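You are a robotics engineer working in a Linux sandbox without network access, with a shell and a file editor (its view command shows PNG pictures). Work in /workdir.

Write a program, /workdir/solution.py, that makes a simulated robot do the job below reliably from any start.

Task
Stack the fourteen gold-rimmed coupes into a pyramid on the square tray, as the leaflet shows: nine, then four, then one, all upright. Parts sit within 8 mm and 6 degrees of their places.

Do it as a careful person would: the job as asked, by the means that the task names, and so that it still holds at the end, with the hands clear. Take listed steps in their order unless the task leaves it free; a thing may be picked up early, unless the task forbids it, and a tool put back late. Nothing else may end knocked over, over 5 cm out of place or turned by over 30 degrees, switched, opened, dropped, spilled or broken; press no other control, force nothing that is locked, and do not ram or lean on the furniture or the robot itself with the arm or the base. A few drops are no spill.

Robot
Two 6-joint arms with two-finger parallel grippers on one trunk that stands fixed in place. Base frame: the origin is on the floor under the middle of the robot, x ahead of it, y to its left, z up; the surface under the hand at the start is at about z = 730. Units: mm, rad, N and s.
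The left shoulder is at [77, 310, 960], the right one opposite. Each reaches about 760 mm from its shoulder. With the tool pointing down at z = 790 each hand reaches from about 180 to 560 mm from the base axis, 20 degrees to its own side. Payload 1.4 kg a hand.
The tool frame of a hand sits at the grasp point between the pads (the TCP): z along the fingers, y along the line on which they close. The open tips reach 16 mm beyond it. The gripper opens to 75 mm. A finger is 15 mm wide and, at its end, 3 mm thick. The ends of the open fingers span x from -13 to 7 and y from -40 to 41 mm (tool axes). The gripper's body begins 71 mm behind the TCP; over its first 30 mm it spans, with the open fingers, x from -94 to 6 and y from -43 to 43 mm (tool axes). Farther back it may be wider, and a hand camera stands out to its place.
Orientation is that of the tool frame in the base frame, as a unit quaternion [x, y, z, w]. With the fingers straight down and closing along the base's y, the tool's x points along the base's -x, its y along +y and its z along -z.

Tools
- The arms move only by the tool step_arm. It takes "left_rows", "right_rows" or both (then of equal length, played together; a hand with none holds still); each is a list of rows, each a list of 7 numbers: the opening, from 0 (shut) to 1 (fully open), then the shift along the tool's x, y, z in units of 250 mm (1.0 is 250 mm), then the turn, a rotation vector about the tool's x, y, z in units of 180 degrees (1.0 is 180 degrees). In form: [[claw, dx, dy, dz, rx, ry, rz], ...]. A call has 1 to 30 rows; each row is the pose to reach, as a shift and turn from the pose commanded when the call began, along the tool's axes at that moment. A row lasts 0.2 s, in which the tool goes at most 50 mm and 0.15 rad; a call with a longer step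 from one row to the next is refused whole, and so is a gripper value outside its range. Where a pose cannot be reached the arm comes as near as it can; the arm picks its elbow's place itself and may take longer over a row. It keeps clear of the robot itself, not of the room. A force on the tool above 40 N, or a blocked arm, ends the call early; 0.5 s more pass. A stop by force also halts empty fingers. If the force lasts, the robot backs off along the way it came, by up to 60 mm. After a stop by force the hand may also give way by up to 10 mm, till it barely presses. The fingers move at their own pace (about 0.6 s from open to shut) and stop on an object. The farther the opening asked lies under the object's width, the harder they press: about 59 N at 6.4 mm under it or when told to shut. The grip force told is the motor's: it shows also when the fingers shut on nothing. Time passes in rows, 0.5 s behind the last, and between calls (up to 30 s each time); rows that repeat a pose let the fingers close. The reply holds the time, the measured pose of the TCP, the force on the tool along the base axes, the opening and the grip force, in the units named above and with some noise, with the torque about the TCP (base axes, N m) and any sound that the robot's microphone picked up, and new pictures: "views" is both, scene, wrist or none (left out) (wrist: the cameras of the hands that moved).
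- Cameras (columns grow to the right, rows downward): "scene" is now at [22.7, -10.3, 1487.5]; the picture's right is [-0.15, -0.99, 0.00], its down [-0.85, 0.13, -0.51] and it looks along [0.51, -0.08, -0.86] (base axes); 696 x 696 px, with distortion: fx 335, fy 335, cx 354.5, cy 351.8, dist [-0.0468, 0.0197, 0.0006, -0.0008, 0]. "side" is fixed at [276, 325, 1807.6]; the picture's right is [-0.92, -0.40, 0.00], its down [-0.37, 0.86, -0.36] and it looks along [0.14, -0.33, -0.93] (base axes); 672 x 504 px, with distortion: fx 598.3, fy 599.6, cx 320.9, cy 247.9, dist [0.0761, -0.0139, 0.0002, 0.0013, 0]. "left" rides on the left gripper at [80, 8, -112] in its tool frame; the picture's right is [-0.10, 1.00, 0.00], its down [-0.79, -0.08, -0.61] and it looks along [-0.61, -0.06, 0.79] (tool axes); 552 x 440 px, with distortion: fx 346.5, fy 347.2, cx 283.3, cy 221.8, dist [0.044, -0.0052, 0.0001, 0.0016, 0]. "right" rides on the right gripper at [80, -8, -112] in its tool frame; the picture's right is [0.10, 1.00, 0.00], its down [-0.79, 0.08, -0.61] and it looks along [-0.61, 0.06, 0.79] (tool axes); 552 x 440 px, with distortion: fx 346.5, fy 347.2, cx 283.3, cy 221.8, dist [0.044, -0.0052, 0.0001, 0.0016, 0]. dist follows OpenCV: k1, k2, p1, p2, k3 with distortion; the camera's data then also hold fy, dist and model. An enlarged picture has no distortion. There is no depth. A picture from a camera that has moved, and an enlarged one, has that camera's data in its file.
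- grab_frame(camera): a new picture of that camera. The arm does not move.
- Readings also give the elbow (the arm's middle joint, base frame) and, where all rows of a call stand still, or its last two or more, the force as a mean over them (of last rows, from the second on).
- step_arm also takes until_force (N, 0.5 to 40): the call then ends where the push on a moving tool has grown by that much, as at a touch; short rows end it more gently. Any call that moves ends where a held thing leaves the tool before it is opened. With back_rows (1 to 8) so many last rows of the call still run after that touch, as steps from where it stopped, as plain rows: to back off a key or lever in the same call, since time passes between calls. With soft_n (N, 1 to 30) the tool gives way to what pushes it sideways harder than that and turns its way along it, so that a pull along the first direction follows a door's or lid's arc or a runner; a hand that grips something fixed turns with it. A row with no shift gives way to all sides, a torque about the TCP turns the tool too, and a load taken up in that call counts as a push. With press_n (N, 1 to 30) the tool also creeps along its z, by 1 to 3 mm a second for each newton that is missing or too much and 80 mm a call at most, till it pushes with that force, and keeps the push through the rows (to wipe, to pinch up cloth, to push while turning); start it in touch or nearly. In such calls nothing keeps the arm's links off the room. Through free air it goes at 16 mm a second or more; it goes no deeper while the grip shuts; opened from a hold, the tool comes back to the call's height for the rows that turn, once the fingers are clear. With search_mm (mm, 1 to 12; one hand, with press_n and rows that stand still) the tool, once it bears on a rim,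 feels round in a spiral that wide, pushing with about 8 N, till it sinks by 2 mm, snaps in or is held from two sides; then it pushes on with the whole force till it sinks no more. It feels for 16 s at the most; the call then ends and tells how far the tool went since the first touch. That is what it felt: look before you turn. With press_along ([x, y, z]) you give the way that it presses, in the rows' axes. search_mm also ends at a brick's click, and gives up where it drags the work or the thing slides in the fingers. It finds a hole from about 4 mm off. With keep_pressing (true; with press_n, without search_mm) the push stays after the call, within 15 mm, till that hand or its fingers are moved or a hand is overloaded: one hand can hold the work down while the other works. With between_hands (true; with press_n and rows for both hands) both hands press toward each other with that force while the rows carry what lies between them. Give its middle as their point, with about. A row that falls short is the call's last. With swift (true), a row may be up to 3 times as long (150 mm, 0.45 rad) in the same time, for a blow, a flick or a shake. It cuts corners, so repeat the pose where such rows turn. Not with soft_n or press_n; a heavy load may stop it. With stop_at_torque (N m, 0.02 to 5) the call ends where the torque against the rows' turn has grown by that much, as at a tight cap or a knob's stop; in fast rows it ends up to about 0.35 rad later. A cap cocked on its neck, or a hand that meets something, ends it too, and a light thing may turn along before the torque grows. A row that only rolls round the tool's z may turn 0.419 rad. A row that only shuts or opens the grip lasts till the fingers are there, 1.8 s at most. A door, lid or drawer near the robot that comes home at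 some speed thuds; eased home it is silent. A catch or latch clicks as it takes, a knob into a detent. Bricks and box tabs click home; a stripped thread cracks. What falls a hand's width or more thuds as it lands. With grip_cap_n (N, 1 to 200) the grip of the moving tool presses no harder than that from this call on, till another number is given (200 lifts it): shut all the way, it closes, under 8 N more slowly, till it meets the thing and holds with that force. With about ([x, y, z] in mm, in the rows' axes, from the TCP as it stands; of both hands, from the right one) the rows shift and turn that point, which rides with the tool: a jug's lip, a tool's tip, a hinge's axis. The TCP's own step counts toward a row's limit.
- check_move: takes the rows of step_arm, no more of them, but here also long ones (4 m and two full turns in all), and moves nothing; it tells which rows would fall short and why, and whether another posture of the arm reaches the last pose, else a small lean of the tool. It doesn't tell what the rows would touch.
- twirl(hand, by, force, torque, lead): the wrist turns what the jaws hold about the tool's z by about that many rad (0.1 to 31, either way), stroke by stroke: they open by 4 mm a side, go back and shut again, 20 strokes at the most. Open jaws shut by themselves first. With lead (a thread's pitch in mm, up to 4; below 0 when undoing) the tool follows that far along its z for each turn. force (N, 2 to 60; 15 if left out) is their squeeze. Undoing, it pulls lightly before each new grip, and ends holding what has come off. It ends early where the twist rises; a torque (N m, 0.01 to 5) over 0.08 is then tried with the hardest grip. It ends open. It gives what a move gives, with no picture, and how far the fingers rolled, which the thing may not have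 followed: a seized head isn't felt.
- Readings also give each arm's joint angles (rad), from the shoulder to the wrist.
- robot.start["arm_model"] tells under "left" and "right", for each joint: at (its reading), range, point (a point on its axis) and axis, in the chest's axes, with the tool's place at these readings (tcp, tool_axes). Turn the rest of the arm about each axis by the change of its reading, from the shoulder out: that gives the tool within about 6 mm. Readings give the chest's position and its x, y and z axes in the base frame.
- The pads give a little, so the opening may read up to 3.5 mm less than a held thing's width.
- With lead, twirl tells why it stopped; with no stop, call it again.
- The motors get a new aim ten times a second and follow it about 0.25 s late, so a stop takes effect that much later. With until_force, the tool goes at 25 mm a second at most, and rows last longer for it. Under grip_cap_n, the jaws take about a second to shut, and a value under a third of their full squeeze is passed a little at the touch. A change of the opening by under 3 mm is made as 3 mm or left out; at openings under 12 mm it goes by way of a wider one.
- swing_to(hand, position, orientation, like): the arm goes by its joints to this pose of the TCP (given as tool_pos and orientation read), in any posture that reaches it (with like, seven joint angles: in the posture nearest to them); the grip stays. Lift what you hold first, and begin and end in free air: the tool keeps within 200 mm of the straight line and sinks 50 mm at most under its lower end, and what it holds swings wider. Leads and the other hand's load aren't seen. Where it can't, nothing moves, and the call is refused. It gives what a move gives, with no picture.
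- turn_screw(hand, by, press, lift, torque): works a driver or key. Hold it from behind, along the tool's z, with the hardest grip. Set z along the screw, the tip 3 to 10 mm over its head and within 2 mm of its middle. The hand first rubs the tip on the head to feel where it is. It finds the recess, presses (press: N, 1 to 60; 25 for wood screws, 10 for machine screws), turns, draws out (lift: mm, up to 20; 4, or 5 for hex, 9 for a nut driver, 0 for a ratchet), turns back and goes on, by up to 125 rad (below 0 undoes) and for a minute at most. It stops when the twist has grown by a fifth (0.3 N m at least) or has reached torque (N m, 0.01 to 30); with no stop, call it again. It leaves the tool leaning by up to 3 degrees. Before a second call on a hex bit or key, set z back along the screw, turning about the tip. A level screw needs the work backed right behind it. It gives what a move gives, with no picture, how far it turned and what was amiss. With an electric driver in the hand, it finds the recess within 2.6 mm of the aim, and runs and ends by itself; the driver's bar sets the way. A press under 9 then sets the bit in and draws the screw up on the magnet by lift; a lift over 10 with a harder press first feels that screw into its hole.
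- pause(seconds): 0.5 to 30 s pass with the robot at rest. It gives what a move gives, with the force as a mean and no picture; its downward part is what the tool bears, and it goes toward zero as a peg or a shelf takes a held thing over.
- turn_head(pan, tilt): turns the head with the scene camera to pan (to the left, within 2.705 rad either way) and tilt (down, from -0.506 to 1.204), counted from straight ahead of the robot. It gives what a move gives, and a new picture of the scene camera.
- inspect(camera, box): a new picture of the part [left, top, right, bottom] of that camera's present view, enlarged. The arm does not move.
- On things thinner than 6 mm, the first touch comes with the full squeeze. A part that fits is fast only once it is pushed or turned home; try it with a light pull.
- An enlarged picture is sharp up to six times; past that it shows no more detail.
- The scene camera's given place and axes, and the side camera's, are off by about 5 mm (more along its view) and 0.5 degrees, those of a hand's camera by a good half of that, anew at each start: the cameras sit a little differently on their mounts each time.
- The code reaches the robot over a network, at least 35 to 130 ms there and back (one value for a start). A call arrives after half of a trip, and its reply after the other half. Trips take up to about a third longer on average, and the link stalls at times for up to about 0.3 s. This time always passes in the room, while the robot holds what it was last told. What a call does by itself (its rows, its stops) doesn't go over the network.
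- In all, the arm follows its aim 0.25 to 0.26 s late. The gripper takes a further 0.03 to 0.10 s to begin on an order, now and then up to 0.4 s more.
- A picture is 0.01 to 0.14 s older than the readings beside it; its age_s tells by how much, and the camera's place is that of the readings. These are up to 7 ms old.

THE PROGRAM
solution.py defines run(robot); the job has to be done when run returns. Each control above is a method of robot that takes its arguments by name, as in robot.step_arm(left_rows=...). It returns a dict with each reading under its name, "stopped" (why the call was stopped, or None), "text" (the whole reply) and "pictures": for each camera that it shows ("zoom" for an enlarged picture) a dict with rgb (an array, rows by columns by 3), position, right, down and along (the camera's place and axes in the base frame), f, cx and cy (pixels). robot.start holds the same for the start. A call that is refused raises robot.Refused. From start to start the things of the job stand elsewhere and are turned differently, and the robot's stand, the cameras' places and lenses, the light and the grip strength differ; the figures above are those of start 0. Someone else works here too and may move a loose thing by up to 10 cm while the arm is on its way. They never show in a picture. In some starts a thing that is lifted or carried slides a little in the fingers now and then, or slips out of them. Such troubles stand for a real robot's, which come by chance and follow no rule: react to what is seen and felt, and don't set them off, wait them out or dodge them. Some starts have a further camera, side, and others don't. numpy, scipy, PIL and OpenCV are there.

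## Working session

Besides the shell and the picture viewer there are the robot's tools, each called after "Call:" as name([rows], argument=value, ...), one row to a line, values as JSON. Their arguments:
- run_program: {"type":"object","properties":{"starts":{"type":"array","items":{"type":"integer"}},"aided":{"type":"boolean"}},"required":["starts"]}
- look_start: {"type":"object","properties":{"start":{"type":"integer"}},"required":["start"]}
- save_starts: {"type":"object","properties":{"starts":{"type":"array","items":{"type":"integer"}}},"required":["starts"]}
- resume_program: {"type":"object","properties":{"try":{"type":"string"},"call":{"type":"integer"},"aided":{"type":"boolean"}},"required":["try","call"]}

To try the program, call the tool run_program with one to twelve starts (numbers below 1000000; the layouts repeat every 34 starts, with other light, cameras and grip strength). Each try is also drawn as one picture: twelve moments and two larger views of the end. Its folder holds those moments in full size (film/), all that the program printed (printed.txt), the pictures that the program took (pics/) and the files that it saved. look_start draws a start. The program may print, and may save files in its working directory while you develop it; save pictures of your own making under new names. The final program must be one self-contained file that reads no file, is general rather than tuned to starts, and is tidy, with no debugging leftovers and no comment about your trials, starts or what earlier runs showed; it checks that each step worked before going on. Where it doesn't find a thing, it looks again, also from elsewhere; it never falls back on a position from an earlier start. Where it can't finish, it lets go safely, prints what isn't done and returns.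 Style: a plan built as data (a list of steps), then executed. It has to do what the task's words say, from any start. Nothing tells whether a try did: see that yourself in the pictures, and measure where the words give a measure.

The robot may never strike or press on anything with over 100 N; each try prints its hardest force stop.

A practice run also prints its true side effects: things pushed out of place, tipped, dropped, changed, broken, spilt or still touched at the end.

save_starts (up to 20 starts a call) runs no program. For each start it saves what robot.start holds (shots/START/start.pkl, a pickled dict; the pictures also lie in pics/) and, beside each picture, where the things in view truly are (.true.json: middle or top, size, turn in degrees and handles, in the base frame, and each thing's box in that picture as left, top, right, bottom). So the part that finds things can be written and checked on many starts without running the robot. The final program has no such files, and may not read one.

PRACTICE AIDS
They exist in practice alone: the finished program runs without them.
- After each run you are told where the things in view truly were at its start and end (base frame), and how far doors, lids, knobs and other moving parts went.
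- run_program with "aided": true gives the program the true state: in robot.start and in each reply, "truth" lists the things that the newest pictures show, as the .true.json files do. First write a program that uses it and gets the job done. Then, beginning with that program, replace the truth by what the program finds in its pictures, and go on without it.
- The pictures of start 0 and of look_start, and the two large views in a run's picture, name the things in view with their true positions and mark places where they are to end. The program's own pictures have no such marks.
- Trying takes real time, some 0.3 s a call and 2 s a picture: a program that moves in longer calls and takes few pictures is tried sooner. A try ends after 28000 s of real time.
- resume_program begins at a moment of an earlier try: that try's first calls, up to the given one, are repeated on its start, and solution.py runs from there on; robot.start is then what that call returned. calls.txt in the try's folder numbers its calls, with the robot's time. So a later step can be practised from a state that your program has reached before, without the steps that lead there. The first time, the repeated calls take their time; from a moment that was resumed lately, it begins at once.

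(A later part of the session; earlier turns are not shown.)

```bash
cd /workdir && wc -l dev/*.py && cat dev/src.py
```

```text
   25 dev/geo0.py
   48 dev/kin0.py
   24 dev/lay.py
   10 dev/mont.py
  902 dev/src.py
   13 dev/summ.py
   28 dev/t1.py
   12 dev/t2.py
   60 dev/t3.py
   25 dev/t4.py
   15 dev/t5.py
   50 dev/t6.py
   18 dev/t7.py
   47 dev/t8.py
   11 dev/tile.py
  142 dev/vis.py
   32 dev/wrap.py
   48 dev/xlib.py
 1510 total
"""Stack fourteen gold-rimmed coupes into a pyramid on the square tray.

The glass is nearly invisible, so all measuring is done on gold circles of known
size: the rims of the coupes and the rings printed on the tray. The head camera
maps them; a hand camera finds its own pose in that map and the pose of the coupe
between its fingers. Units are mm and rad; a pose is a 4 x 4 matrix.
"""

import itertools
from collections import namedtuple

import cv2
import numpy as np
from numpy.linalg import inv, norm
from scipy.sparse.csgraph import dijkstra
from scipy.spatial.transform import Rotation

Band = namedtuple("Band", "radius width height")
Fit = namedtuple("Fit", "x cov hits share")
Place = namedtuple("Place", "name layer back left")
Coupe = namedtuple("Coupe", "rim tilt")
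Transfer = namedtuple("Transfer", "arm rim lean heading end_heading route")

RIM = Band(30.15, 1.6, 3.0)
RING = Band(27.33, 2.0, 0.0)
RING_PITCH = 66.0
PLACE_PITCH = 67.0
TRAY_FLOOR = 5.0
COUPE_HEIGHT = 88.0
RIM_HEIGHT = 86.5
BOWL_RADIUS = 31.0
OPEN_WIDTH = 75.0
GRIP_FORCE = 25.0
GRIP_POINT = np.array([-3.0, 0.0, -3.0])
HOVER = 50.0
CARRY = 28.0
EDGE = 0.008
UP = np.array([0.0, 0.0, 1.0])

PLACES = [
    Place("back row, middle", 0, 1, 0),
    Place("back row, left", 0, 1, 1),
    Place("back row, right", 0, 1, -1),
    Place("middle row, middle", 0, 0, 0),
    Place("middle row, left", 0, 0, 1),
    Place("middle row, right", 0, 0, -1),
    Place("front row, middle", 0, -1, 0),
    Place("front row, left", 0, -1, 1),
    Place("front row, right", 0, -1, -1),
    Place("second layer, back left", 1, 0.5, 0.5),
    Place("second layer, back right", 1, 0.5, -0.5),
    Place("second layer, front left", 1, -0.5, 0.5),
    Place("second layer, front right", 1, -0.5, -0.5),
    Place("top", 2, 0, 0),
]


def note(*a):
    pass


class Trouble(Exception):
    """A step did not work out."""


# ---------------------------------------------------------------- geometry

def turn(vector):
    return cv2.Rodrigues(np.asarray(vector, float))[0]


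def pose(position, axes=None):
    matrix = np.eye(4)
    matrix[:3, 3] = position
    if axes is not None:
        matrix[:3, :3] = axes
    return matrix


def apply(frame, points):
    return points @ frame[:3, :3].T + frame[:3, 3]


def nudged(frame, change):
    """The frame shifted by change[:3] and turned about its origin by change[3:]."""
    return pose(frame[:3, 3] + change[:3], turn(change[3:]) @ frame[:3, :3])


def offset(frame, origin):
    """The change that nudges origin onto frame."""
    spin = Rotation.from_matrix(frame[:3, :3] @ origin[:3, :3].T).as_rotvec()
    return np.r_[frame[:3, 3] - origin[:3, 3], spin]


def shifted(frame, shift):
    return pose(shift) @ frame


def bearing(vector):
    return np.arctan2(vector[1], vector[0])


def toward(heading):
    return np.array([np.cos(heading), np.sin(heading), 0.0])


def tilt_of(frame):
    return np.arccos(np.clip(frame[2, 2], -1, 1))


def upright(rim, heading):
    return pose(rim, turn(heading * UP))


def grip_pose(rim, heading, lean):
    """The hand round an upright bowl, leaning about the line on which it closes."""
    axes = turn(heading * UP) @ turn([0, -lean, 0]) @ np.diag([-1.0, 1.0, -1.0])
    return pose(rim - axes @ GRIP_POINT, axes)


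def circle(band, centre=(0, 0, 0), count=48):
    """Points round a gold band, each with its tangent, width and height as offset points."""
    out = np.array([toward(a) for a in np.arange(count) * 2 * np.pi / count])
    middle = np.asarray(centre) + band.radius * out
    return np.stack([middle, middle + np.cross(UP, out), middle + band.width * out,
                     middle + band.height * UP], axis=1)


def polyline(corners, counts):
    """Pairs of close points spread along a polyline."""
    return np.array([[a + t * (b - a), a + (t + 0.01) * (b - a)]
                     for a, b, n in zip(corners, corners[1:], counts)
                     for t in (np.arange(n) + 0.5) / n])


def lattice(*axes):
    return np.stack(np.meshgrid(*axes, indexing="ij"), axis=-1).astype(float)


RING_CENTRES = lattice((-1, 0, 1), (-1, 0, 1), (0,)).reshape(-1, 3) * RING_PITCH
TRAY_RINGS = np.concatenate([circle(RING, centre) for centre in RING_CENTRES])
RIM_POINTS = circle(RIM, count=72)

# An open finger as its hand's camera sees it: outer edge, tip, sloping inner edge.
FINGER = np.array([[6, 53.7, -31], [6, 45.1, -10.5], [6, 40.3, 16], [6, 37.9, 16],
                   [-7.6, 37.9, 16], [-35.8, 37.9, -25]])
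FINGER_EDGES = np.concatenate([polyline((FINGER * [1, side, 1])[::side], (10, 12, 4, 3, 14)[::side])
                               for side in (1, -1)])

# Points on the open hand that could touch something: fingers, body and camera.
BLADE = np.array([[7, 58, -71], [7, 45, -10], [7, 40.5, 16], [-4, 40.5, 16], [-30, 45, -10],
                  [-94, 58, -71]])
HAND_POINTS = np.concatenate(
    [polyline(BLADE * [1, side, 1], (6, 13, 3, 13, 8))[:, 0] for side in (1, 0.85, -0.85, -1)]
    + [lattice((-94, -44, 6), (-58, -29, 0, 29, 58), (-71, -101)).reshape(-1, 3),
       lattice((72, 88, 104), (-20, 0, 20), (-104, -136)).reshape(-1, 3)])


def clearance(hand, rims):
    """The least distance from the open hand to the coupes with these rims."""
    if len(rims) == 0:
        return np.inf
    gap = apply(hand, HAND_POINTS)[:, None] - np.array(rims)
    return np.maximum(norm(gap[..., :2], axis=-1) - BOWL_RADIUS, gap[..., 2] - 2).min()


# ---------------------------------------------------------------- pictures

def sample(image, pixels):
    return cv2.remap(image, pixels.astype(np.float32), None, cv2.INTER_LINEAR)


def slopes(image):
    return np.dstack([cv2.Sobel(image, -1, *order, scale=1 / 8) for order in ((1, 0), (0, 1))])


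def normals(pixels):
    along = pixels[:, 1] - pixels[:, 0]
    return np.c_[-along[:, 1], along[:, 0]] / (norm(along, axis=1, keepdims=True) + 1e-9)


class View:
    """A picture with its camera, and the means to fit gold circles to it."""

    def __init__(self, picture, correction=np.eye(4)):
        axes = np.column_stack([picture[name] for name in ("right", "down", "along")])
        self.pose = correction @ pose(picture["position"], Rotation.from_matrix(axes).as_matrix())
        self.focal = np.array([picture["f"], picture.get("fy", picture["f"])])
        self.centre = np.array([picture["cx"], picture["cy"]])
        self.dist = picture.get("dist")
        self.rgb = picture["rgb"].astype(np.float32)
        self.size = np.array(self.rgb.shape[1::-1])
        red, green, blue = cv2.split(cv2.GaussianBlur(self.rgb, (0, 0), 0.6))
        warm = (red + green) / 2
        self.gold = cv2.GaussianBlur((warm - blue) / (warm + blue + 60), (0, 0), 0.7)
        self.slope = slopes(self.gold)
        self.clear = np.pad(np.ones(np.array(self.gold.shape) - 10, np.uint8), 5)

    def local(self, points):
        return apply(inv(self.pose), points)

    def pixels(self, local):
        depth = np.maximum(local[..., 2], 1.0)
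        x, y = (np.clip(local[..., k] / depth, -1.6, 1.6) for k in (0, 1))
        if self.dist is not None:
            k1, k2, p1, p2, k3 = self.dist
            r = x * x + y * y
            x, y = (x * k + 2 * p1 * x * y + p2 * (r + 2 * x * x),
                    y * k + 2 * p2 * x * y + p1 * (r + 2 * y * y))
        return np.stack([x, y], axis=-1) * self.focal + self.centre

    def shows(self, pixels):
        return sample(self.clear, pixels[None])[0] > 0

    def thin_gold(self, size):
        shape = cv2.getStructuringElement(cv2.MORPH_ELLIPSE, (size, size))
        return cv2.morphologyEx(self.gold, cv2.MORPH_TOPHAT, shape)

    def circle_map(self, band, z, low, high, cell):
        """For each point of a level grid, how much a gold circle round it shows (0 to 1)."""
        grid = lattice(np.arange(low[0], high[0], cell), np.arange(low[1], high[1], cell), (z,))[:, :, 0]
        thin = self.thin_gold(2 * int(self.focal[0] / 300) + 5)
        flat = np.minimum(sample(thin, self.pixels(self.local(grid))) / 0.1, 1)
        n = int((band.radius + 12) / cell)
        off = np.hypot(*np.mgrid[-n:n + 1, -n:n + 1]) * cell - band.radius
        core, sides = (np.exp(-0.5 * (d / 1.5) ** 2) for d in (off, np.abs(off) - 7))
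        kernel = (core / core.sum() - sides / sides.sum()).astype(np.float32)
        return cv2.filter2D(flat, -1, kernel, borderType=cv2.BORDER_CONSTANT), grid

    def trace(self, local, reach):
        """How far across each point of a projected band the gold lies, within reach pixels."""
        spots = self.pixels(local)
        middle, normal = spots[:, 0], normals(spots)
        width = np.hypot(norm(np.einsum("nij,nj->ni", spots[:, 2:] - spots[:, :1], normal), axis=1), 2.6)
        across = np.arange(-reach - 3, reach + 3.1, 0.5)
        flanks = []
        for sign in (1, -1):
            probes = middle[:, None] + (across - sign * width[:, None] / 2)[..., None] * normal[:, None]
            flanks.append(sign * np.einsum("nkj,nj->nk", sample(self.slope, probes), normal))
        strength = np.maximum(np.minimum(*flanks) - EDGE, 0) * (np.abs(across) <= reach)
        best = across[np.argmax(strength * np.exp(-(across / reach) ** 2), axis=1)]
        edges = []
        for flank in flanks:
            edge = best
            for _ in range(4):
                weight = np.maximum(flank, 0) ** 2 * np.exp(-((across - edge[:, None]) / 1.7) ** 2) + 1e-12
                edge = weight @ across / weight.sum(axis=1)
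            edges.append(edge)
        return middle, normal, np.mean(edges, axis=0), strength.any(axis=1) & self.shows(middle)

    def fit(self, model, spread, reach=6.0, start=None):
        """Fit x so that model(x), band points in the camera's frame, lies on the gold."""
        spread = np.asarray(spread, float)
        x = np.zeros(len(spread)) if start is None else np.array(start, float)
        for radius in np.geomspace(reach, 1.5, 5):
            middle, normal, miss, found = self.trace(model(x), radius)
            effect = np.stack([np.sum((self.pixels(model(x + d / 1000)[:, 0]) - middle) * normal, axis=1)
                               for d in np.diag(spread)], axis=1) * 1000
            step = np.zeros(len(x))
            for scale in np.geomspace(radius, max(radius / 4, 0.7), 5):
                weight = found / (1 + ((miss - effect @ step) / scale) ** 2) ** 2
                info = effect.T @ (weight[:, None] * effect) + np.eye(len(x))
                step = np.linalg.solve(info, effect.T @ (weight * miss) - x / spread)
            x = x + step * spread
        hits = int(np.sum(found & (np.abs(miss - effect @ step) < 1.0)))
        return Fit(x, inv(info) * np.outer(spread, spread), hits, hits / max(self.shows(middle).sum(), 1))

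    def likely_poses(self, guess, points, count):
        """Camera poses round a guess that lay many of the points on thin gold."""
        reach = 70
        away = cv2.distanceTransform((self.thin_gold(11) < 0.06).astype(np.uint8), cv2.DIST_L2, 3)
        near = np.exp(-0.5 * (away / 2.5) ** 2)
        near = np.pad(near - cv2.GaussianBlur(near, (0, 0), 8), reach)
        trials = []
        for roll, advance in itertools.product(np.radians(np.arange(-10, 11, 2)), range(-20, 21, 10)):
            camera = guess @ pose(advance * UP, turn(roll * UP))
            spots = self.pixels(apply(inv(camera), points[:, 0]))
            spots = np.rint(spots[self.shows(spots)]).astype(int)
            if len(spots) == 0:
                continue
            score = sum(near[y:y + 2 * reach + 1:2, x:x + 2 * reach + 1:2] for x, y in spots)
            shift = 2 * np.array(np.unravel_index(score.argmax(), score.shape))[::-1] - reach
            old, new = (np.r_[(spots.mean(axis=0) + s - self.centre) / self.focal, 1] for s in (0, shift))
            swing = turn(np.cross(new, old) / norm(new) / norm(old))
            trials.append((score.max(), camera @ pose((0, 0, 0), swing)))
        return [camera for _, camera in sorted(trials, key=lambda trial: -trial[0])[:count]]


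# ---------------------------------------------------------------- the table, seen from the head

class Table:
    """Where the tray and the coupes are."""

    LOW, HIGH = np.array([120.0, -660.0]), np.array([820.0, 660.0])

    def __init__(self, robot):
        self.robot = robot
        self.head = None
        self.level = np.eye(4)
        self.tray = None
        self.loose = []
        self.placed = {}

    def zoom(self, low, high, heights):
        """An enlarged picture of a box of space."""
        corners = lattice((low[0], high[0]), (low[1], high[1]), heights).reshape(-1, 3)
        spots = np.clip(self.head.pixels(self.head.local(corners)), 0, self.head.size - 1)
        box = [*np.floor(spots.min(axis=0)), *np.ceil(spots.max(axis=0))]
        reply = self.robot.inspect(camera="scene", box=[int(edge) for edge in box])
        return View(reply["pictures"]["zoom"], self.level)

    def find_tray(self):
        """Search the whole picture for nine rings in a square; their pose, or None."""
        view = View(self.robot.grab_frame(camera="scene")["pictures"]["scene"], self.level)
        cell, trials = 2.0, []
        for z in range(695, 776, 20):
            rings, grid = view.circle_map(RING, z, self.LOW, self.HIGH, cell)
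            for yaw in np.radians(np.arange(-45, 45, 1.5)):
                steps = np.rint(RING_CENTRES @ turn(yaw * UP).T / cell).astype(int)
                score = sum(np.roll(rings, (-i, -j), axis=(0, 1)) for i, j, _ in steps)
                trials.append((score.max(), upright(grid.reshape(-1, 3)[score.argmax()], yaw)))
        guess = max(trials, key=lambda trial: trial[0])[1]
        view = self.zoom(guess[:2, 3] - 125, guess[:2, 3] + 125, guess[2:3, 3])
        fit = view.fit(lambda x: view.local(apply(nudged(guess, x), TRAY_RINGS)),
                       [20, 20, 30, 0.03, 0.03, 0.05], reach=14)
        note('tray', fit.share, fit.x)
        return nudged(guess, fit.x) if fit.share > 0.5 else None

    def face(self, pan, tilt):
        """Turn the head, find the tray and take its floor as level."""
        self.head = View(self.robot.turn_head(pan=pan, tilt=tilt)["pictures"]["scene"])
        self.level = np.eye(4)
        seen = self.find_tray()
        if seen is None:
            raise Trouble("the tray is not in sight")
        self.tray = upright(seen[:3, 3], bearing(seen[:, 0]))
        self.level = self.tray @ inv(seen)

    def rim_level(self, layer):
        """The height of a layer's rims; layer None is the bare table."""
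        return self.tray[2, 3] + RIM_HEIGHT + (-TRAY_FLOOR if layer is None else layer * COUPE_HEIGHT)
< truncated lines 363-624 >
...steps, steps, steps).reshape(-1, 3)
            spots = views[0].pixels(apply(seat, FINGER_EDGES[:, 0] + trials[:, None]))
            score = np.einsum("knj,nj->k", sample(slope, spots), outward) / len(outward)
            shift = trials[score.argmax()]
        note('fingers', self.side, shift, score.max())
        if score.max() < 0.55:
            raise Trouble(f"the {self.side} camera does not show its fingers clearly")
        self.fingers = pose(shift)

    def sight_rim(self, expected):
        """The pose, in the fingers' frame, of a rim that the last picture shows near this one."""
        seat = inv(self.camera) @ self.fingers

        def model(x):
            return apply(seat @ expected @ nudged(np.eye(4), x), RIM_POINTS)

        spread = [6, 6, 6, 0.15, 0.15, 1e-4]
        fits = [self.view.fit(model, spread, reach=7)]
        if fits[0].share < 0.75:
            fits += [self.view.fit(model, spread, 9, [ahead, 0, rise, 0, pitch, 0])
                     for ahead, rise, pitch in itertools.product((-6, 0, 6), (-12, -6, 0, 6), (-0.25, 0, 0.25))]
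        fit = max(fits, key=lambda fit: fit.hits)
        note('   rim', len(fits), fit.hits, round(fit.share, 2), fit.x[:3], np.degrees(fit.x[3:5]), view=self.view, local=model(fit.x))
        if fit.hits < 0.4 * len(RIM_POINTS) or fit.share < 0.55:
            return None
        return expected @ nudged(np.eye(4), fit.x)

    def holds_bowl(self):
        return abs(self.width - (2 * BOWL_RADIUS - 1)) < 4.5

    def rest_pose(self):
        heading = 0.8 * np.sign(self.shoulder[1])
        return grip_pose(self.shoulder + 200 * toward(heading) + 60 * UP, heading, 0.35)


# ---------------------------------------------------------------- the job

class Job:
    def __init__(self, robot):
        self.robot = robot
        self.table = Table(robot)
        self.arms = {side: Arm(robot, side) for side in ("left", "right")}

    # -- planning

    def front_of(self, arm, point):
        """The point, drawn toward the shoulder until it lies no farther back than the tray's rows."""
        beyond = point[0] - (self.table.tray[0, 3] + 60)
        ray = (point - arm.shoulder) * [1, 1, 0]
        return point - ray * beyond / ray[0] if beyond > 25 else point

    def route(self, arm, start, end, rims, room):
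        """The shortest level way for a coupe that keeps room from all others, or None."""
        centres = np.array([rim[:2] for rim in rims]).reshape(-1, 2)
        ring = np.array([toward(a)[:2] for a in np.arange(12) * np.pi / 6]) * (room + 4)
        nodes = np.vstack([start[:2], end[:2], self.front_of(arm, start)[:2], (centres[:, None] + ring).reshape(-1, 2)])
        legs = nodes[None] - nodes[:, None]
        length = norm(legs, axis=-1) + 1e-6
        free = np.ones(length.shape, bool)
        for centre in centres:
            part = np.clip(np.einsum("ijk,ik->ij", legs, centre - nodes) / length ** 2, 0, 1)
            least = min(room, norm(centre - start[:2]) - 1, norm(centre - end[:2]) - 1)
            free &= norm(nodes[:, None] + part[..., None] * legs - centre, axis=-1) > least
        behind = nodes[:, 0] > self.table.tray[0, 3] + 85
        ray = (start - arm.shoulder)[:2]
        along_arm = np.abs(legs @ ray) > 0.9 * length * norm(ray)
        free &= along_arm | ~(behind[:, None] | behind[None])
        outside = (nodes[:, 0] < min(start[0], end[0], self.table.tray[0, 3] - 110) - 10)
        free &= ~(outside[:, None] | outside[None])
        cost, previous = dijkstra((length + 40) * free, indices=0, return_predecessors=True)
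        if not np.isfinite(cost[1]):
            return None
        way = [1]
        while way[-1] != 0:
            way.append(previous[way[-1]])
        return nodes[way[::-1]]

    def headings(self, arm, rim, lean, rims):
        """The reachable heading at which the hand has most room round a bowl, and that room."""
        straight = bearing(rim - arm.shoulder)
        options = []
        for swing in np.radians(np.arange(-60, 61, 3)):
            room = clearance(grip_pose(rim, straight + swing, lean), rims)
            options.append((min(room, 14) - 5 * abs(swing), straight + swing, room))
        if not arm.reaches(grip_pose(rim + HOVER * UP, straight, lean)):
            return None, 0
        for _, heading, room in sorted(options, reverse=True)[:14]:
            if all(arm.reaches(grip_pose(rim + rise * UP, heading, lean)) for rise in (HOVER, -5)):
                return heading, room
        return None, 0

    def way_in(self, arm, rim, place, heading, rims):
        """The rim's way from where it stands to just above and short of its place, and its cost."""
        table, spot = self.table, self.table.spot(place)
        low = max(rim[2] + 15, table.rim_level(None) + CARRY)
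        if place.layer == 0:
            last = [np.r_[(spot - 8 * toward(heading))[:2], low]]
            gates = last
        else:
            last = [spot + 16 * UP]
            side = np.sign(arm.shoulder[1])
            gates = [apply(table.tray, np.array([back, side * left, 0]))
                     for left, back in itertools.product((160, 220), (0, -50, 50, -100))]
            gates = [gate for gate in gates if all(norm((gate - other)[:2]) > 75 for other in rims)][:1]
            if not gates or norm((gates[0] - rim)[:2]) < 60:
                gates = [self.front_of(arm, rim)]
        for room, penalty in ((76, 0), (66, 150)):
            flat = self.route(arm, rim, gates[0], rims, room)
            if flat is not None:
                way = [np.r_[point, low] for point in flat]
                break
        else:
            high, penalty = max(table.rim_level(1) + 16, low), 1000
            way = [np.r_[rim[:2], low]] + [np.r_[point[:2], high] for point in (rim, self.front_of(arm, rim), gates[0])]
        way += [np.r_[way[-1][:2], last[0][2]]] + last
        way = way[:1] + [b for a, b in zip(way, way[1:]) if norm(b - a) > 1]
        return way, penalty + norm(np.diff(way, axis=0), axis=1).sum()

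    def choose(self, place):
        """Pick the arm, the coupe, the hand's lean and the way for filling a place."""
        table, spot = self.table, self.table.spot(place)
        sides = [np.sign(apply(inv(table.tray), coupe.rim)[1]) for coupe in table.loose]
        open_places = [other for other in PLACES if other not in table.placed]
        side = np.sign(place.left)
        if side == 0:
            left, right = (self.arms[name].shoulder for name in ("left", "right"))
            middle = sorted((other for other in open_places if other.left == 0),
                            key=lambda other: norm(table.spot(other) - left) ** 4 - norm(table.spot(other) - right) ** 4 + other.layer * 1e10)
            spare = sides.count(1) - sum(other.left > 0 for other in open_places)
            side = 1 if middle.index(place) < spare else -1
        for name in ("left", "right")[::int(side)]:
            arm, options = self.arms[name], []
            ends = {lean: self.headings(arm, spot, lean, table.others(spot)) for lean in np.radians([25, 30, 35, 40, 44])}
            for coupe, its_side in zip(table.loose, sides):
                if its_side != np.sign(arm.shoulder[1]) and norm(coupe.rim[:2] - table.tray[:2, 3]) > 140:
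                    continue
                rims = table.others(coupe.rim)
                for lean, (end_heading, end_room) in ends.items():
                    if end_room < 1:
                        continue
                    heading, room = self.headings(arm, coupe.rim, lean, rims)
                    if room < 1:
                        continue
                    way, cost = self.way_in(arm, coupe.rim, place, end_heading, rims)
                    if all(arm.reaches(grip_pose(point, h, lean)) for point, h in zip(way, self.sweep(way, heading, end_heading))):
                        cost += 1000 * lean + 40 * max(0, 10 - room) + 100 * max(0, 3.5 - end_room)
                        options.append((cost, Transfer(arm, coupe.rim, lean, heading, end_heading, way)))
                        if end_room > 3:
                            break
            if options:
                best = min(options, key=lambda option: option[0])[1]
                note('CHOSE', place.name, name, best.rim, np.degrees([best.lean, best.heading, best.end_heading]), ends[best.lean][1], np.array(best.route).round().tolist())
                return best
        raise Trouble("no coupe can be brought there")

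    @staticmethod
    def sweep(way, first, last):
        """Headings that turn evenly along a way."""
        run = np.r_[0, np.cumsum(norm(np.diff(way, axis=0), axis=1))]
        return first + (last - first) * (run + 1e-6) / (run[-1] + 1e-6)

    # -- handling one coupe

    def pick(self, transfer):
        arm, rim, table = transfer.arm, transfer.rim, self.table

        def above(point, rise):
            return grip_pose(point + rise * UP, transfer.heading, transfer.lean)

        front = self.front_of(arm, rim)
        arm.travel([above(front, HOVER + 25), above(rim, HOVER)], 42, look=True)
        for rise, next_rise, slack in ((HOVER, 26, 99), (26, 0, 2.0), (0, None, 1.3)):
            for attempt in range(6):
                if not arm.locate(table.marks()):
                    raise Trouble("things are not where they were")
                seen = arm.sight_rim(inv(arm.hand()) @ upright(rim, transfer.heading))
                if seen is None or norm((arm.hand() @ seen)[:3, 3] - rim) > 8:
                    raise Trouble("the coupe is not where it was")
                here = (arm.hand() @ seen)[:3, 3]
                miss = offset(above(here, rise), arm.hand())
                note('  pick', rise, turn(-transfer.heading * UP) @ miss[:3], np.degrees(miss[3:]), here - rim)
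                if attempt == 5 or (norm(miss[:2]) < slack and abs(miss[2]) < 2 * slack):
                    break
                arm.close_in(above(here, rise))
            if next_rise is not None:
                arm.close_in(above(here, next_rise))
        arm.grip(0.0)
        note('  width', arm.width)
        if not arm.holds_bowl():
            raise Trouble("the fingers did not close on the bowl")
        arm.held = seen
        table.forget(rim)

    def watch_held(self, arm):
        """Measure the hand and the coupe in it; the coupe's true pose."""
        seen = arm.sight_rim(arm.held) if arm.holds_bowl() else None
        if seen is None:
            raise Trouble("the coupe has left the fingers")
        arm.held = seen
        arm.locate(self.table.marks())
        return arm.hand() @ arm.held

    def carry(self, transfer):
        arm, way = transfer.arm, transfer.route
        headings = self.sweep(way, transfer.heading, transfer.end_heading)
        for index, (point, heading) in enumerate(zip(way, headings)):
            arm.travel([upright(point, heading) @ inv(arm.held)], 26 if index else 12, look=True)
            coupe = self.watch_held(arm)
            note('  carry', coupe[:3, 3] - point, np.degrees(tilt_of(coupe)), 'held', arm.held[:3, 3], arm.width)

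    def lower(self, arm, spot, heading):
        for rise, back, slack in ((10, 2.5, 1.8), (3.5, 0.5, 1.0), (-1.0, 0, 2.5)):
            goal = upright(spot + rise * UP - back * toward(heading), heading)
            for attempt in range(6):
                arm.close_in(goal @ inv(arm.held), pace=5)
                coupe = self.watch_held(arm)
                miss = offset(coupe, goal)
                note('  lower', rise, turn(-heading * UP) @ miss[:3], np.degrees(turn(-heading * UP) @ miss[3:]), 'held', arm.held[:3, 3], 'lag', offset(arm.reading, arm.command)[:3])
                if norm(miss[:2]) < slack and miss[2] < (1.5 if rise < 0 else 3):
                    break

    def let_go(self, arm):
        arm.grip(1.0)
        arm.held = None
        hand = arm.hand()
        back = -toward(bearing(-hand[:3, 0]))
        arm.glide([shifted(arm.command, 14 * UP + 3 * back), shifted(arm.command, HOVER * UP + 6 * back)], 14, False)
        hand = arm.hand()
        point = self.front_of(arm, hand[:3, 3])
        ray = (point - arm.shoulder) * [1, 1, 0]
        point = point - ray / norm(ray) * np.clip(norm(ray) - 260, 0, 110)
        arm.travel([pose(point + 10 * UP, hand[:3, :3]), arm.rest_pose()], 42)

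    # -- steps

    def clear_view(self):
        for arm in self.arms.values():
            hand, rest = arm.hand(), arm.rest_pose()
            arm.travel([shifted(hand, max(0, rest[2, 3] - 20 - hand[2, 3]) * UP), rest], 42)

    def map_table(self):
        self.table.face(-0.1, 1.0)
        self.table.survey()

    def calibrate(self, side):
        """Show a hand's camera the tray from a few poses, to learn the arm's error and its fingers."""
        arm, table = self.arms[side], self.table
        centre = table.tray[:3, 3]
        straight = bearing(centre - arm.shoulder)
        outward = np.sign(arm.shoulder[1])
        span = norm((centre - arm.shoulder)[:2])
        top = max(rim[2] for rim in table.rims())
        views, located = [], 0
        for swing, reach, rise, lean in ((0, span - 190, 110, 0.25), (0, span - 110, 80, 0.5), (0, span - 40, 80, 0.7),
                                         (0.3, 330, 70, 0.55), (0.6, 330, 70, 0.45), (0.5, 260, 70, 0.3)):
            heading = straight + outward * swing
            point = np.r_[(arm.shoulder + reach * toward(heading))[:2], top + rise]
            arm.travel([grip_pose(point, heading - outward * swing / 3, lean)], 42, look=True)
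            located += arm.locate(table.marks())
            views.append(arm.view)
        arm.travel([arm.rest_pose()], 42)
        if located < 3:
            raise Trouble(f"the {side} camera did not find the gold circles")
        arm.find_fingers(views)

    def fill(self, place):
        for _ in range(4):
            if place in self.table.placed:
                return
            transfer = self.choose(place)
            try:
                self.pick(transfer)
                self.carry(transfer)
                self.lower(transfer.arm, self.table.spot(place), transfer.end_heading)
            except Trouble as trouble:
                print(f"{place.name}: {trouble}")
                note('TROUBLE', trouble)
                self.robot.grab_frame(camera=transfer.arm.side)
                self.robot.grab_frame(camera='scene')
                if transfer.arm.held is not None and transfer.arm.holds_bowl():
                    raise
            self.let_go(transfer.arm)
            self.table.survey()
        raise Trouble("no luck")


def build_plan():
    return ([("clear_view",), ("map_table",), ("calibrate", "left"), ("calibrate", "right")]
            + [("fill", place) for place in PLACES])


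def run(robot):
    job = Job(robot)
    for action, *details in build_plan():
        try:
            getattr(job, action)(*details)
        except Trouble as trouble:
            print("not done:", action, details, trouble)
            return
```

```bash
cd /workdir && cat dev/wrap.py dev/build.sh dev/lay.py dev/tile.py; ls runs; ls runs/006_start0 | head -20
```

```text
# ======== development recorder
import pickle as _pk, time as _tm, traceback as _tb
np.set_printoptions(precision=2, suppress=True, linewidth=250)
_LOG = None; _N = [0, 0.0]
def note(*a, **k):
    print(f'[{_N[0]} {_N[1]:.0f}s]', *[round(float(x), 2) if isinstance(x, (float, np.floating)) else x for x in a], file=_LOG, flush=True)
class _Rec:
    def __init__(s, robot):
        s._r = robot; s.start = robot.start; s.Refused = robot.Refused; s.calls = [('start', {}, s._strip(robot.start))]
    def _strip(s, r):
        r = dict(r); r['pictures'] = {c: {k: v for k, v in p.items() if k != 'rgb'} for c, p in (r.get('pictures') or {}).items()}
        return r
    def __getattr__(s, name):
        def f(**k):
            try: r = getattr(s._r, name)(**k)
            except s.Refused as e:
                note('REFUSED', name, e); s.calls.append((name, k, str(e))); raise
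            s.calls.append((name, k, s._strip(r))); _N[0] += 1; _N[1] = r.get('clock', _N[1])
            odd = [l for l in r['text'].split('\n') if not l.startswith(('clock', 'left_', 'right_', 'chest', 'head', 'left joints', 'right joints')) and 'times; it has' not in l and l.strip()]
            if odd: note('TEXT', name, odd)
            return r
        return f
_run = run
def run(robot):
    global _LOG
    _LOG = open('log.txt', 'w'); rec = _Rec(robot); t = _tm.time()
    try:
        _run(rec)
    finally:
        _pk.dump(rec.calls, open('calls.pkl', 'wb')); print('real', round(_tm.time() - t), 'cpu', round(_tm.process_time()))
cd /workdir; cat dev/src.py dev/wrap.py > solution.py; python3 -c "import ast;ast.parse(open('solution.py').read())"
import json,pickle,glob,numpy as np
def layout(s):
    th={}
    for f in glob.glob(f'/workdir/shots/{s}/pics/*.true.json'):
        for t in json.load(open(f))['things']:
            th[(t['name'],tuple(t['centre']))]=t
    th=list(th.values())
    tray=[t for t in th if 'drip tray' in t['name']][0]
    P=np.array([t['centre'] for t in th if 'coupe' in t['name']])
    return tray,P,th
if __name__=='__main__':
  np.set_printoptions(precision=0,suppress=True,linewidth=200)
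  for s in range(34):
    tray,P,th=layout(s)
    c=np.array(tray['centre'][:2]);a=np.radians(tray['yaw']+90);u=np.array([np.cos(a),np.sin(a)]);v=np.array([-u[1],u[0]])
    L=np.array([60,300]);R=np.array([60,-300])
    l=P[P[:,1]>c[1],:2];r=P[P[:,1]<c[1],:2]
    D=np.linalg.norm(P[:,None,:2]-P[None,:,:2],axis=-1)+np.eye(14)*999
    f=lambda S,i,j:int(np.linalg.norm(c+66*(i*u+j*v)-S))
    print(s,'L',np.sort(np.linalg.norm(l-L,axis=1)).astype(int),'R',np.sort(np.linalg.norm(r-R,axis=1)).astype(int),'gap',int(D.min()),'| L:',f(L,1,1),f(L,0,1),f(L,-1,1),'m',f(L,1,0),f(L,0,0),f(L,-1,0),'R:',f(R,1,-1),'m',f(R,1,0),f(R,0,0),'l',f(R,1,1))
  for s in range(34):
    tray,P,th=layout(s)
    for t in th:
        if t['name']=='leaflet': print(s,t['centre'],t['size'],t['yaw'],t['tilt'],t['foot_top_z'],tray['centre'])
import sys,cv2,numpy as np
# usage: tile.py out cols scale files...
out=sys.argv[1]; cols=int(sys.argv[2]); sc=float(sys.argv[3]); fs=sys.argv[4:]
ims=[cv2.resize(cv2.imread(f),None,fx=sc,fy=sc,interpolation=cv2.INTER_AREA if sc<1 else cv2.INTER_CUBIC) for f in fs]
H=max(i.shape[0] for i in ims);W=max(i.shape[1] for i in ims)
rows=(len(ims)+cols-1)//cols
M=np.zeros((rows*H,cols*W,3),np.uint8)
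for k,(i,f) in enumerate(zip(ims,fs)):
    cv2.putText(i,f.split('/')[-1][:-4],(3,14),0,0.45,(0,255,255),1)
    M[k//cols*H:k//cols*H+i.shape[0],k%cols*W:k%cols*W+i.shape[1]]=i
cv2.imwrite(out,M)
003_start0
004_start0
005_start0
005_start2
005_start5
005_start7
006_start0
calls.pkl
calls.txt
film
film.png
log.txt
pics
printed.txt
solution.py
```

```bash
cd /workdir && sed -n 360,630p dev/src.py
```

```text
                found.append(Coupe(centre + fit.x[:3], norm(fit.x[3:5])))
        return found

    def on_level(self, coupe, z):
        """The coupe moved along its line of sight to the height at which it must stand."""
        eye = (self.level @ self.head.pose)[:3, 3]
        return coupe._replace(rim=eye + (coupe.rim - eye) * (z - eye[2]) / (coupe.rim[2] - eye[2]))

    def add(self, coupe, layer):
        on_tray = np.abs(apply(inv(self.tray), coupe.rim)[:2]).max() < 100
        if abs(coupe.rim[2] - self.rim_level(layer if on_tray else None)) < 6:
            coupe = self.on_level(coupe, self.rim_level(layer if on_tray else None))
        if any(norm(coupe.rim - rim) < 30 for rim in self.rims()):
            return
        place = min(PLACES, key=lambda place: norm(self.spot(place) - coupe.rim))
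        if norm(self.spot(place) - coupe.rim) < 25:
            self.placed[place] = coupe
        else:
            self.loose.append(coupe)

    def scan(self, low, high):
        z = self.rim_level(None)
        for coupe in self.coupes_in(self.zoom(low - 40, high + 40, (z,)), z, low, high):
            self.add(coupe, 0)

    def survey(self):
        """Look anew at the tray, at what stands on it and at the loose coupes."""
        for _ in range(2):
            low, high = self.tray[:2, 3] - 115, self.tray[:2, 3] + 115
            view = self.zoom(low, high, (self.tray[2, 3], self.rim_level(1) + 30))
            fit = view.fit(lambda x: view.local(apply(nudged(self.tray, x), TRAY_RINGS)),
                           [5, 5, 1e-3, 1e-6, 1e-6, 0.03], reach=5)
            if fit.share > 0.45:
                self.tray = nudged(self.tray, fit.x)
                break
            seen = self.find_tray()
            if seen is None:
                raise Trouble("the tray is not in sight")
            self.tray = upright([*seen[:2, 3], self.tray[2, 3]], bearing(seen[:, 0]))
        before = np.array([coupe.rim[:2] for coupe in self.loose]).reshape(-1, 2)
        self.loose, self.placed = [], {}
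        for layer in range(3):
            for coupe in self.coupes_in(view, self.rim_level(layer), low, high):
                self.add(coupe, layer)
        for side in (1, -1):
            group = before[side * (before[:, 1] - self.tray[1, 3]) > 0]
            if len(group):
                self.scan(group.min(axis=0) - 20, group.max(axis=0) + 20)
        tile = (self.HIGH - self.LOW) / (2, 3)
        for index in itertools.product(range(2), range(3)):
            if len(self.rims()) < len(PLACES):
                self.scan(self.LOW + tile * index, self.LOW + tile * index + tile)
        note('survey', round(fit.share, 2), fit.x[:2], 'loose', len(self.loose), 'placed',
             [(*(c.rim - self.spot(p))[:2].round(1).tolist(), round(float(np.degrees(c.tilt)), 1)) for p in PLACES if (c := self.placed.get(p))])

    def rims(self):
        return [coupe.rim for coupe in [*self.loose, *self.placed.values()]]

    def others(self, rim):
        return [other for other in self.rims() if norm(other - rim) > 30]

    def forget(self, rim):
        self.loose = [coupe for coupe in self.loose if norm(coupe.rim - rim) > 30]
        self.placed = {place: coupe for place, coupe in self.placed.items() if norm(coupe.rim - rim) > 30}

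    def marks(self):
        """All gold circles on the table."""
        return np.concatenate([apply(self.tray, TRAY_RINGS)] + [RIM_POINTS + rim for rim in self.rims()])


# ---------------------------------------------------------------- an arm and its camera

class Arm:
    """One arm. Its true pose is its reading plus an error that its camera keeps measuring."""

    # Spread of the error's parts: joint zeros, shoulder place, camera seat, sag, and a local rest.
    ERROR_SPREAD = np.r_[0.02, 0.02, 0.02, 0.04, 0.04, 0.08, 12, 12, 12, 4, 4, 4, 0.01, 0.01, 0.01,
                         0.01, 0.01, 0.01, 0.9, 0.9, 0.9, 0.005, 0.005, 0.005]

    def __init__(self, robot, side):
        self.robot, self.side = robot, side
        start = robot.start
        model = start["arm_model"][side]
        chest = pose(start["chest position"], np.array(start["chest axes"]).T)
        self.moving = [k for k, (low, high) in enumerate(model["range"]) if high > low]
        self.zero, self.limits, points, axes = (np.array(model[name], float)[self.moving]
                                                for name in ("at", "range", "point", "axis"))
        self.points = apply(chest, points)
        self.axes = axes @ chest[:3, :3].T / norm(axes, axis=1, keepdims=True)
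        self.home = chest @ pose(model["tcp"], Rotation.from_matrix(np.array(model["tool_axes"]).T).as_matrix())
        self.shoulder = self.points[0]
        self.error = np.zeros(len(self.ERROR_SPREAD))
        self.error_cov = np.diag(self.ERROR_SPREAD ** 2)
        self.read(start)
        self.command = self.last_look = self.reading
        self.opening = 1.0
        self.camera = inv(self.reading) @ View(start["pictures"][side]).pose
        self.fingers = np.eye(4)
        self.held = None
        self.view = None

    def read(self, reply):
        axes = Rotation.from_quat(reply[self.side + "_orientation"]).as_matrix()
        self.reading = pose(reply[self.side + "_tool_pos"], axes)
        self.angles = np.array(reply[self.side + "_joint angles"])[self.moving]
        self.width = reply[self.side + "_grip_width"]

    def forward(self, angles):
        """The tool's pose at these joint angles, and how each joint moves it."""
        frame, points, axes = np.eye(4), [], []
        for point, axis, angle in zip(self.points, self.axes, angles - self.zero):
            points.append(apply(frame, point))
            axes.append(frame[:3, :3] @ axis)
            spin = turn(axis * angle)
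            frame = frame @ pose(point - spin @ point, spin)
        tool = frame @ self.home
        return tool, np.hstack([np.cross(axes, tool[:3, 3] - points), axes]).T

    def solve(self, tool, margin=0.0):
        """Joint angles for a tool pose, kept off their limits, and whether they reach it."""
        angles = self.zero
        scale = np.array([1, 1, 1, 200, 200, 200])
        for _ in range(40):
            reached, effect = self.forward(angles)
            miss, effect = offset(tool, reached) * scale, effect * scale[:, None]
            if norm(miss) < 0.3:
                return angles, np.linalg.svd(effect)[1][-1] > 300 * margin
            step = np.linalg.solve(effect.T @ effect + 50 * np.eye(len(angles)), effect.T @ miss)
            angles = np.clip(angles + step / max(1, np.abs(step).max() / 0.5),
                             self.limits[:, 0] + margin, self.limits[:, 1] - margin)
        return angles, False

    def error_terms(self, angles):
        tool, effect = self.forward(angles)
        sag = (effect * effect[2] / 300)[:, 1:4]
        return np.hstack([effect, np.eye(6, 3), np.kron(np.eye(2), tool[:3, :3]), sag, np.eye(6)])

    def tool(self):
        return nudged(self.reading, self.error_terms(self.angles) @ self.error)

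    def hand(self):
        """Where the fingers truly are."""
        return self.tool() @ self.fingers

    def reading_for(self, hand):
        """What the tool reads when the fingers truly are at this pose."""
        tool = hand @ inv(self.fingers)
        return nudged(tool, -self.error_terms(self.solve(tool)[0]) @ self.error)

    def reaches(self, hand):
        return self.solve(self.reading_for(hand), margin=0.06)[1]

    def play(self, commands, look=False, **options):
        """Send poses as rows; with look, take a picture at the end."""
        for first in range(0, len(commands), 30):
            part = commands[first:first + 30]
            steps = [offset(inv(self.command) @ command, np.eye(4)) for command in part]
            rows = [[self.opening, *(step[:3] / 250).tolist(), *(step[3:] / np.pi).tolist()] for step in steps]
            if look and first + 30 >= len(commands):
                options["views"] = "wrist"
            reply = self.robot.step_arm(**{self.side + "_rows": rows}, **options)
            self.read(reply)
            lag = offset(part[-1], self.reading)
            astray = reply["stopped"] or norm(lag[:3]) > 20 or norm(lag[3:]) > 0.1
            self.command = self.reading if astray else part[-1]
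            if astray:
                raise Trouble(f"the {self.side} arm stopped: {reply['stopped'] or 'it fell short'}")
        if look:
            self.take(reply["pictures"][self.side])

    def take(self, picture):
        """Keep a picture of the hand camera, with the hand itself masked out."""
        self.view = View(picture)
        blade = np.vstack([[6, 58, -71], FINGER, [-90, 37.9, -71]]) - [0, (OPEN_WIDTH - self.width) / 2, 0]
        body = np.array([[-94, -60, -71], [-94, 60, -71], [6, 60, -80], [6, -60, -80]])
        for outline in (blade, blade * [1, -1, 1], body):
            spots = self.view.pixels(apply(inv(self.camera) @ self.fingers, outline))
            cv2.fillPoly(self.view.clear, [np.rint(spots).astype(np.int32)], 0)

    def glide(self, commands, pace, look):
        """Go through commanded poses, easing in and out of each, at pace mm a row."""
        rows = []
        for start, end in zip([self.command] + commands, commands):
            change = offset(end, start)
            need = max(norm(change[:3]) / pace, norm(change[3:]) / 0.12)
            for count in itertools.count(1):
                speeds = np.minimum(np.minimum(np.arange(count), np.arange(count)[::-1]) + 1, 3) / 3
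                if speeds.sum() >= need:
                    break
            rows += [nudged(start, change * part) for part in np.cumsum(speeds) / speeds.sum()]
        self.play(rows + rows[-1:] * look, look)

    def travel(self, hands, pace, look=False):
        self.glide([self.reading_for(hand) for hand in hands], pace, look)

    def close_in(self, hand, pace=8.0):
        """Move by what is truly missing to this pose, whatever the joints lag, and look."""
        self.glide([nudged(self.command, offset(hand, self.hand()))], pace, True)

    def grip(self, opening):
        self.opening = opening
        self.play([self.command] * 2, grip_cap_n=GRIP_FORCE)

    def locate(self, marks):
        """Measure the hand's pose on the gold circles in its last picture."""
        moved = offset(self.reading, self.last_look)
        self.last_look = self.reading
        keep = np.ones(len(self.error))
        keep[-6:] = 0.85 * np.exp(-norm(moved[:3]) / 80)
        self.error *= keep
        self.error_cov = self.error_cov * np.outer(keep, keep) + np.diag((1 - keep ** 2) * self.ERROR_SPREAD ** 2)
        terms, tool = self.error_terms(self.angles), self.tool()
        doubt = terms @ self.error_cov @ terms.T
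        spread = 4 * np.sqrt(np.diag(doubt))
        local = apply(inv(tool @ self.camera), marks[:, 0])
        marks = marks[(local[:, 2] > 0.55 * norm(local, axis=1)) & (np.abs(norm(local, axis=1) - 260) < 200)]
        if len(marks) < 25:
            return False

        def model(x):
            return apply(inv(nudged(tool, x) @ self.camera), marks)

        fits = [self.view.fit(model, spread, reach=7)]
        if fits[0].share < 0.6:
            fits += [self.view.fit(model, spread, 8, offset(camera @ inv(self.camera), tool))
                     for camera in self.view.likely_poses(tool @ self.camera, marks, 6)]
        fit = max(fits, key=lambda fit: fit.hits * np.all(np.abs(fit.x) < 1.5 * spread))
        note('   locate', len(fits), fit.hits, round(fit.share, 2), fit.x[:3], np.degrees(fit.x[3:]), view=self.view, local=model(fit.x))
        if fit.hits < 25 or fit.share < 0.45 or np.any(np.abs(fit.x) > 1.5 * spread):
            return False
        gain = self.error_cov @ terms.T @ inv(doubt + fit.cov)
        self.error += gain @ fit.x
        self.error_cov -= gain @ terms @ self.error_cov
        return True

    def find_fingers(self, views):
        """Find where the open fingers lie before the camera, from pictures with varied backgrounds."""
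        mean = np.mean([np.log(view.rgb.mean(axis=2) + 10) for view in views], axis=0)
        slope = slopes(cv2.GaussianBlur(mean, (0, 0), 1.2))
        slope /= cv2.GaussianBlur(cv2.dilate(norm(slope, axis=2), np.ones((7, 7))), (0, 0), 2)[..., None] + 0.03
        seat = inv(self.camera)
        outward = normals(views[0].pixels(apply(seat, FINGER_EDGES)))
        shift = np.zeros(3)
        for steps in (np.arange(-14, 14.1, 1.0), np.arange(-1.5, 1.6, 0.25)):
            trials = shift + lattice(steps, steps, steps).reshape(-1, 3)
            spots = views[0].pixels(apply(seat, FINGER_EDGES[:, 0] + trials[:, None]))
            score = np.einsum("knj,nj->k", sample(slope, spots), outward) / len(outward)
            shift = trials[score.argmax()]
        note('fingers', self.side, shift, score.max())
        if score.max() < 0.55:
            raise Trouble(f"the {self.side} camera does not show its fingers clearly")
        self.fingers = pose(shift)

    def sight_rim(self, expected):
        """The pose, in the fingers' frame, of a rim that the last picture shows near this one."""
        seat = inv(self.camera) @ self.fingers

        def model(x):
            return apply(seat @ expected @ nudged(np.eye(4), x), RIM_POINTS)

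        spread = [6, 6, 6, 0.15, 0.15, 1e-4]
        fits = [self.view.fit(model, spread, reach=7)]
        if fits[0].share < 0.75:
            fits += [self.view.fit(model, spread, 9, [ahead, 0, rise, 0, pitch, 0])
                     for ahead, rise, pitch in itertools.product((-6, 0, 6), (-12, -6, 0, 6), (-0.25, 0, 0.25))]
        fit = max(fits, key=lambda fit: fit.hits)
        note('   rim', len(fits), fit.hits, round(fit.share, 2), fit.x[:3], np.degrees(fit.x[3:5]), view=self.view, local=model(fit.x))
        if fit.hits < 0.4 * len(RIM_POINTS) or fit.share < 0.55:
            return None
        return expected @ nudged(np.eye(4), fit.x)
```

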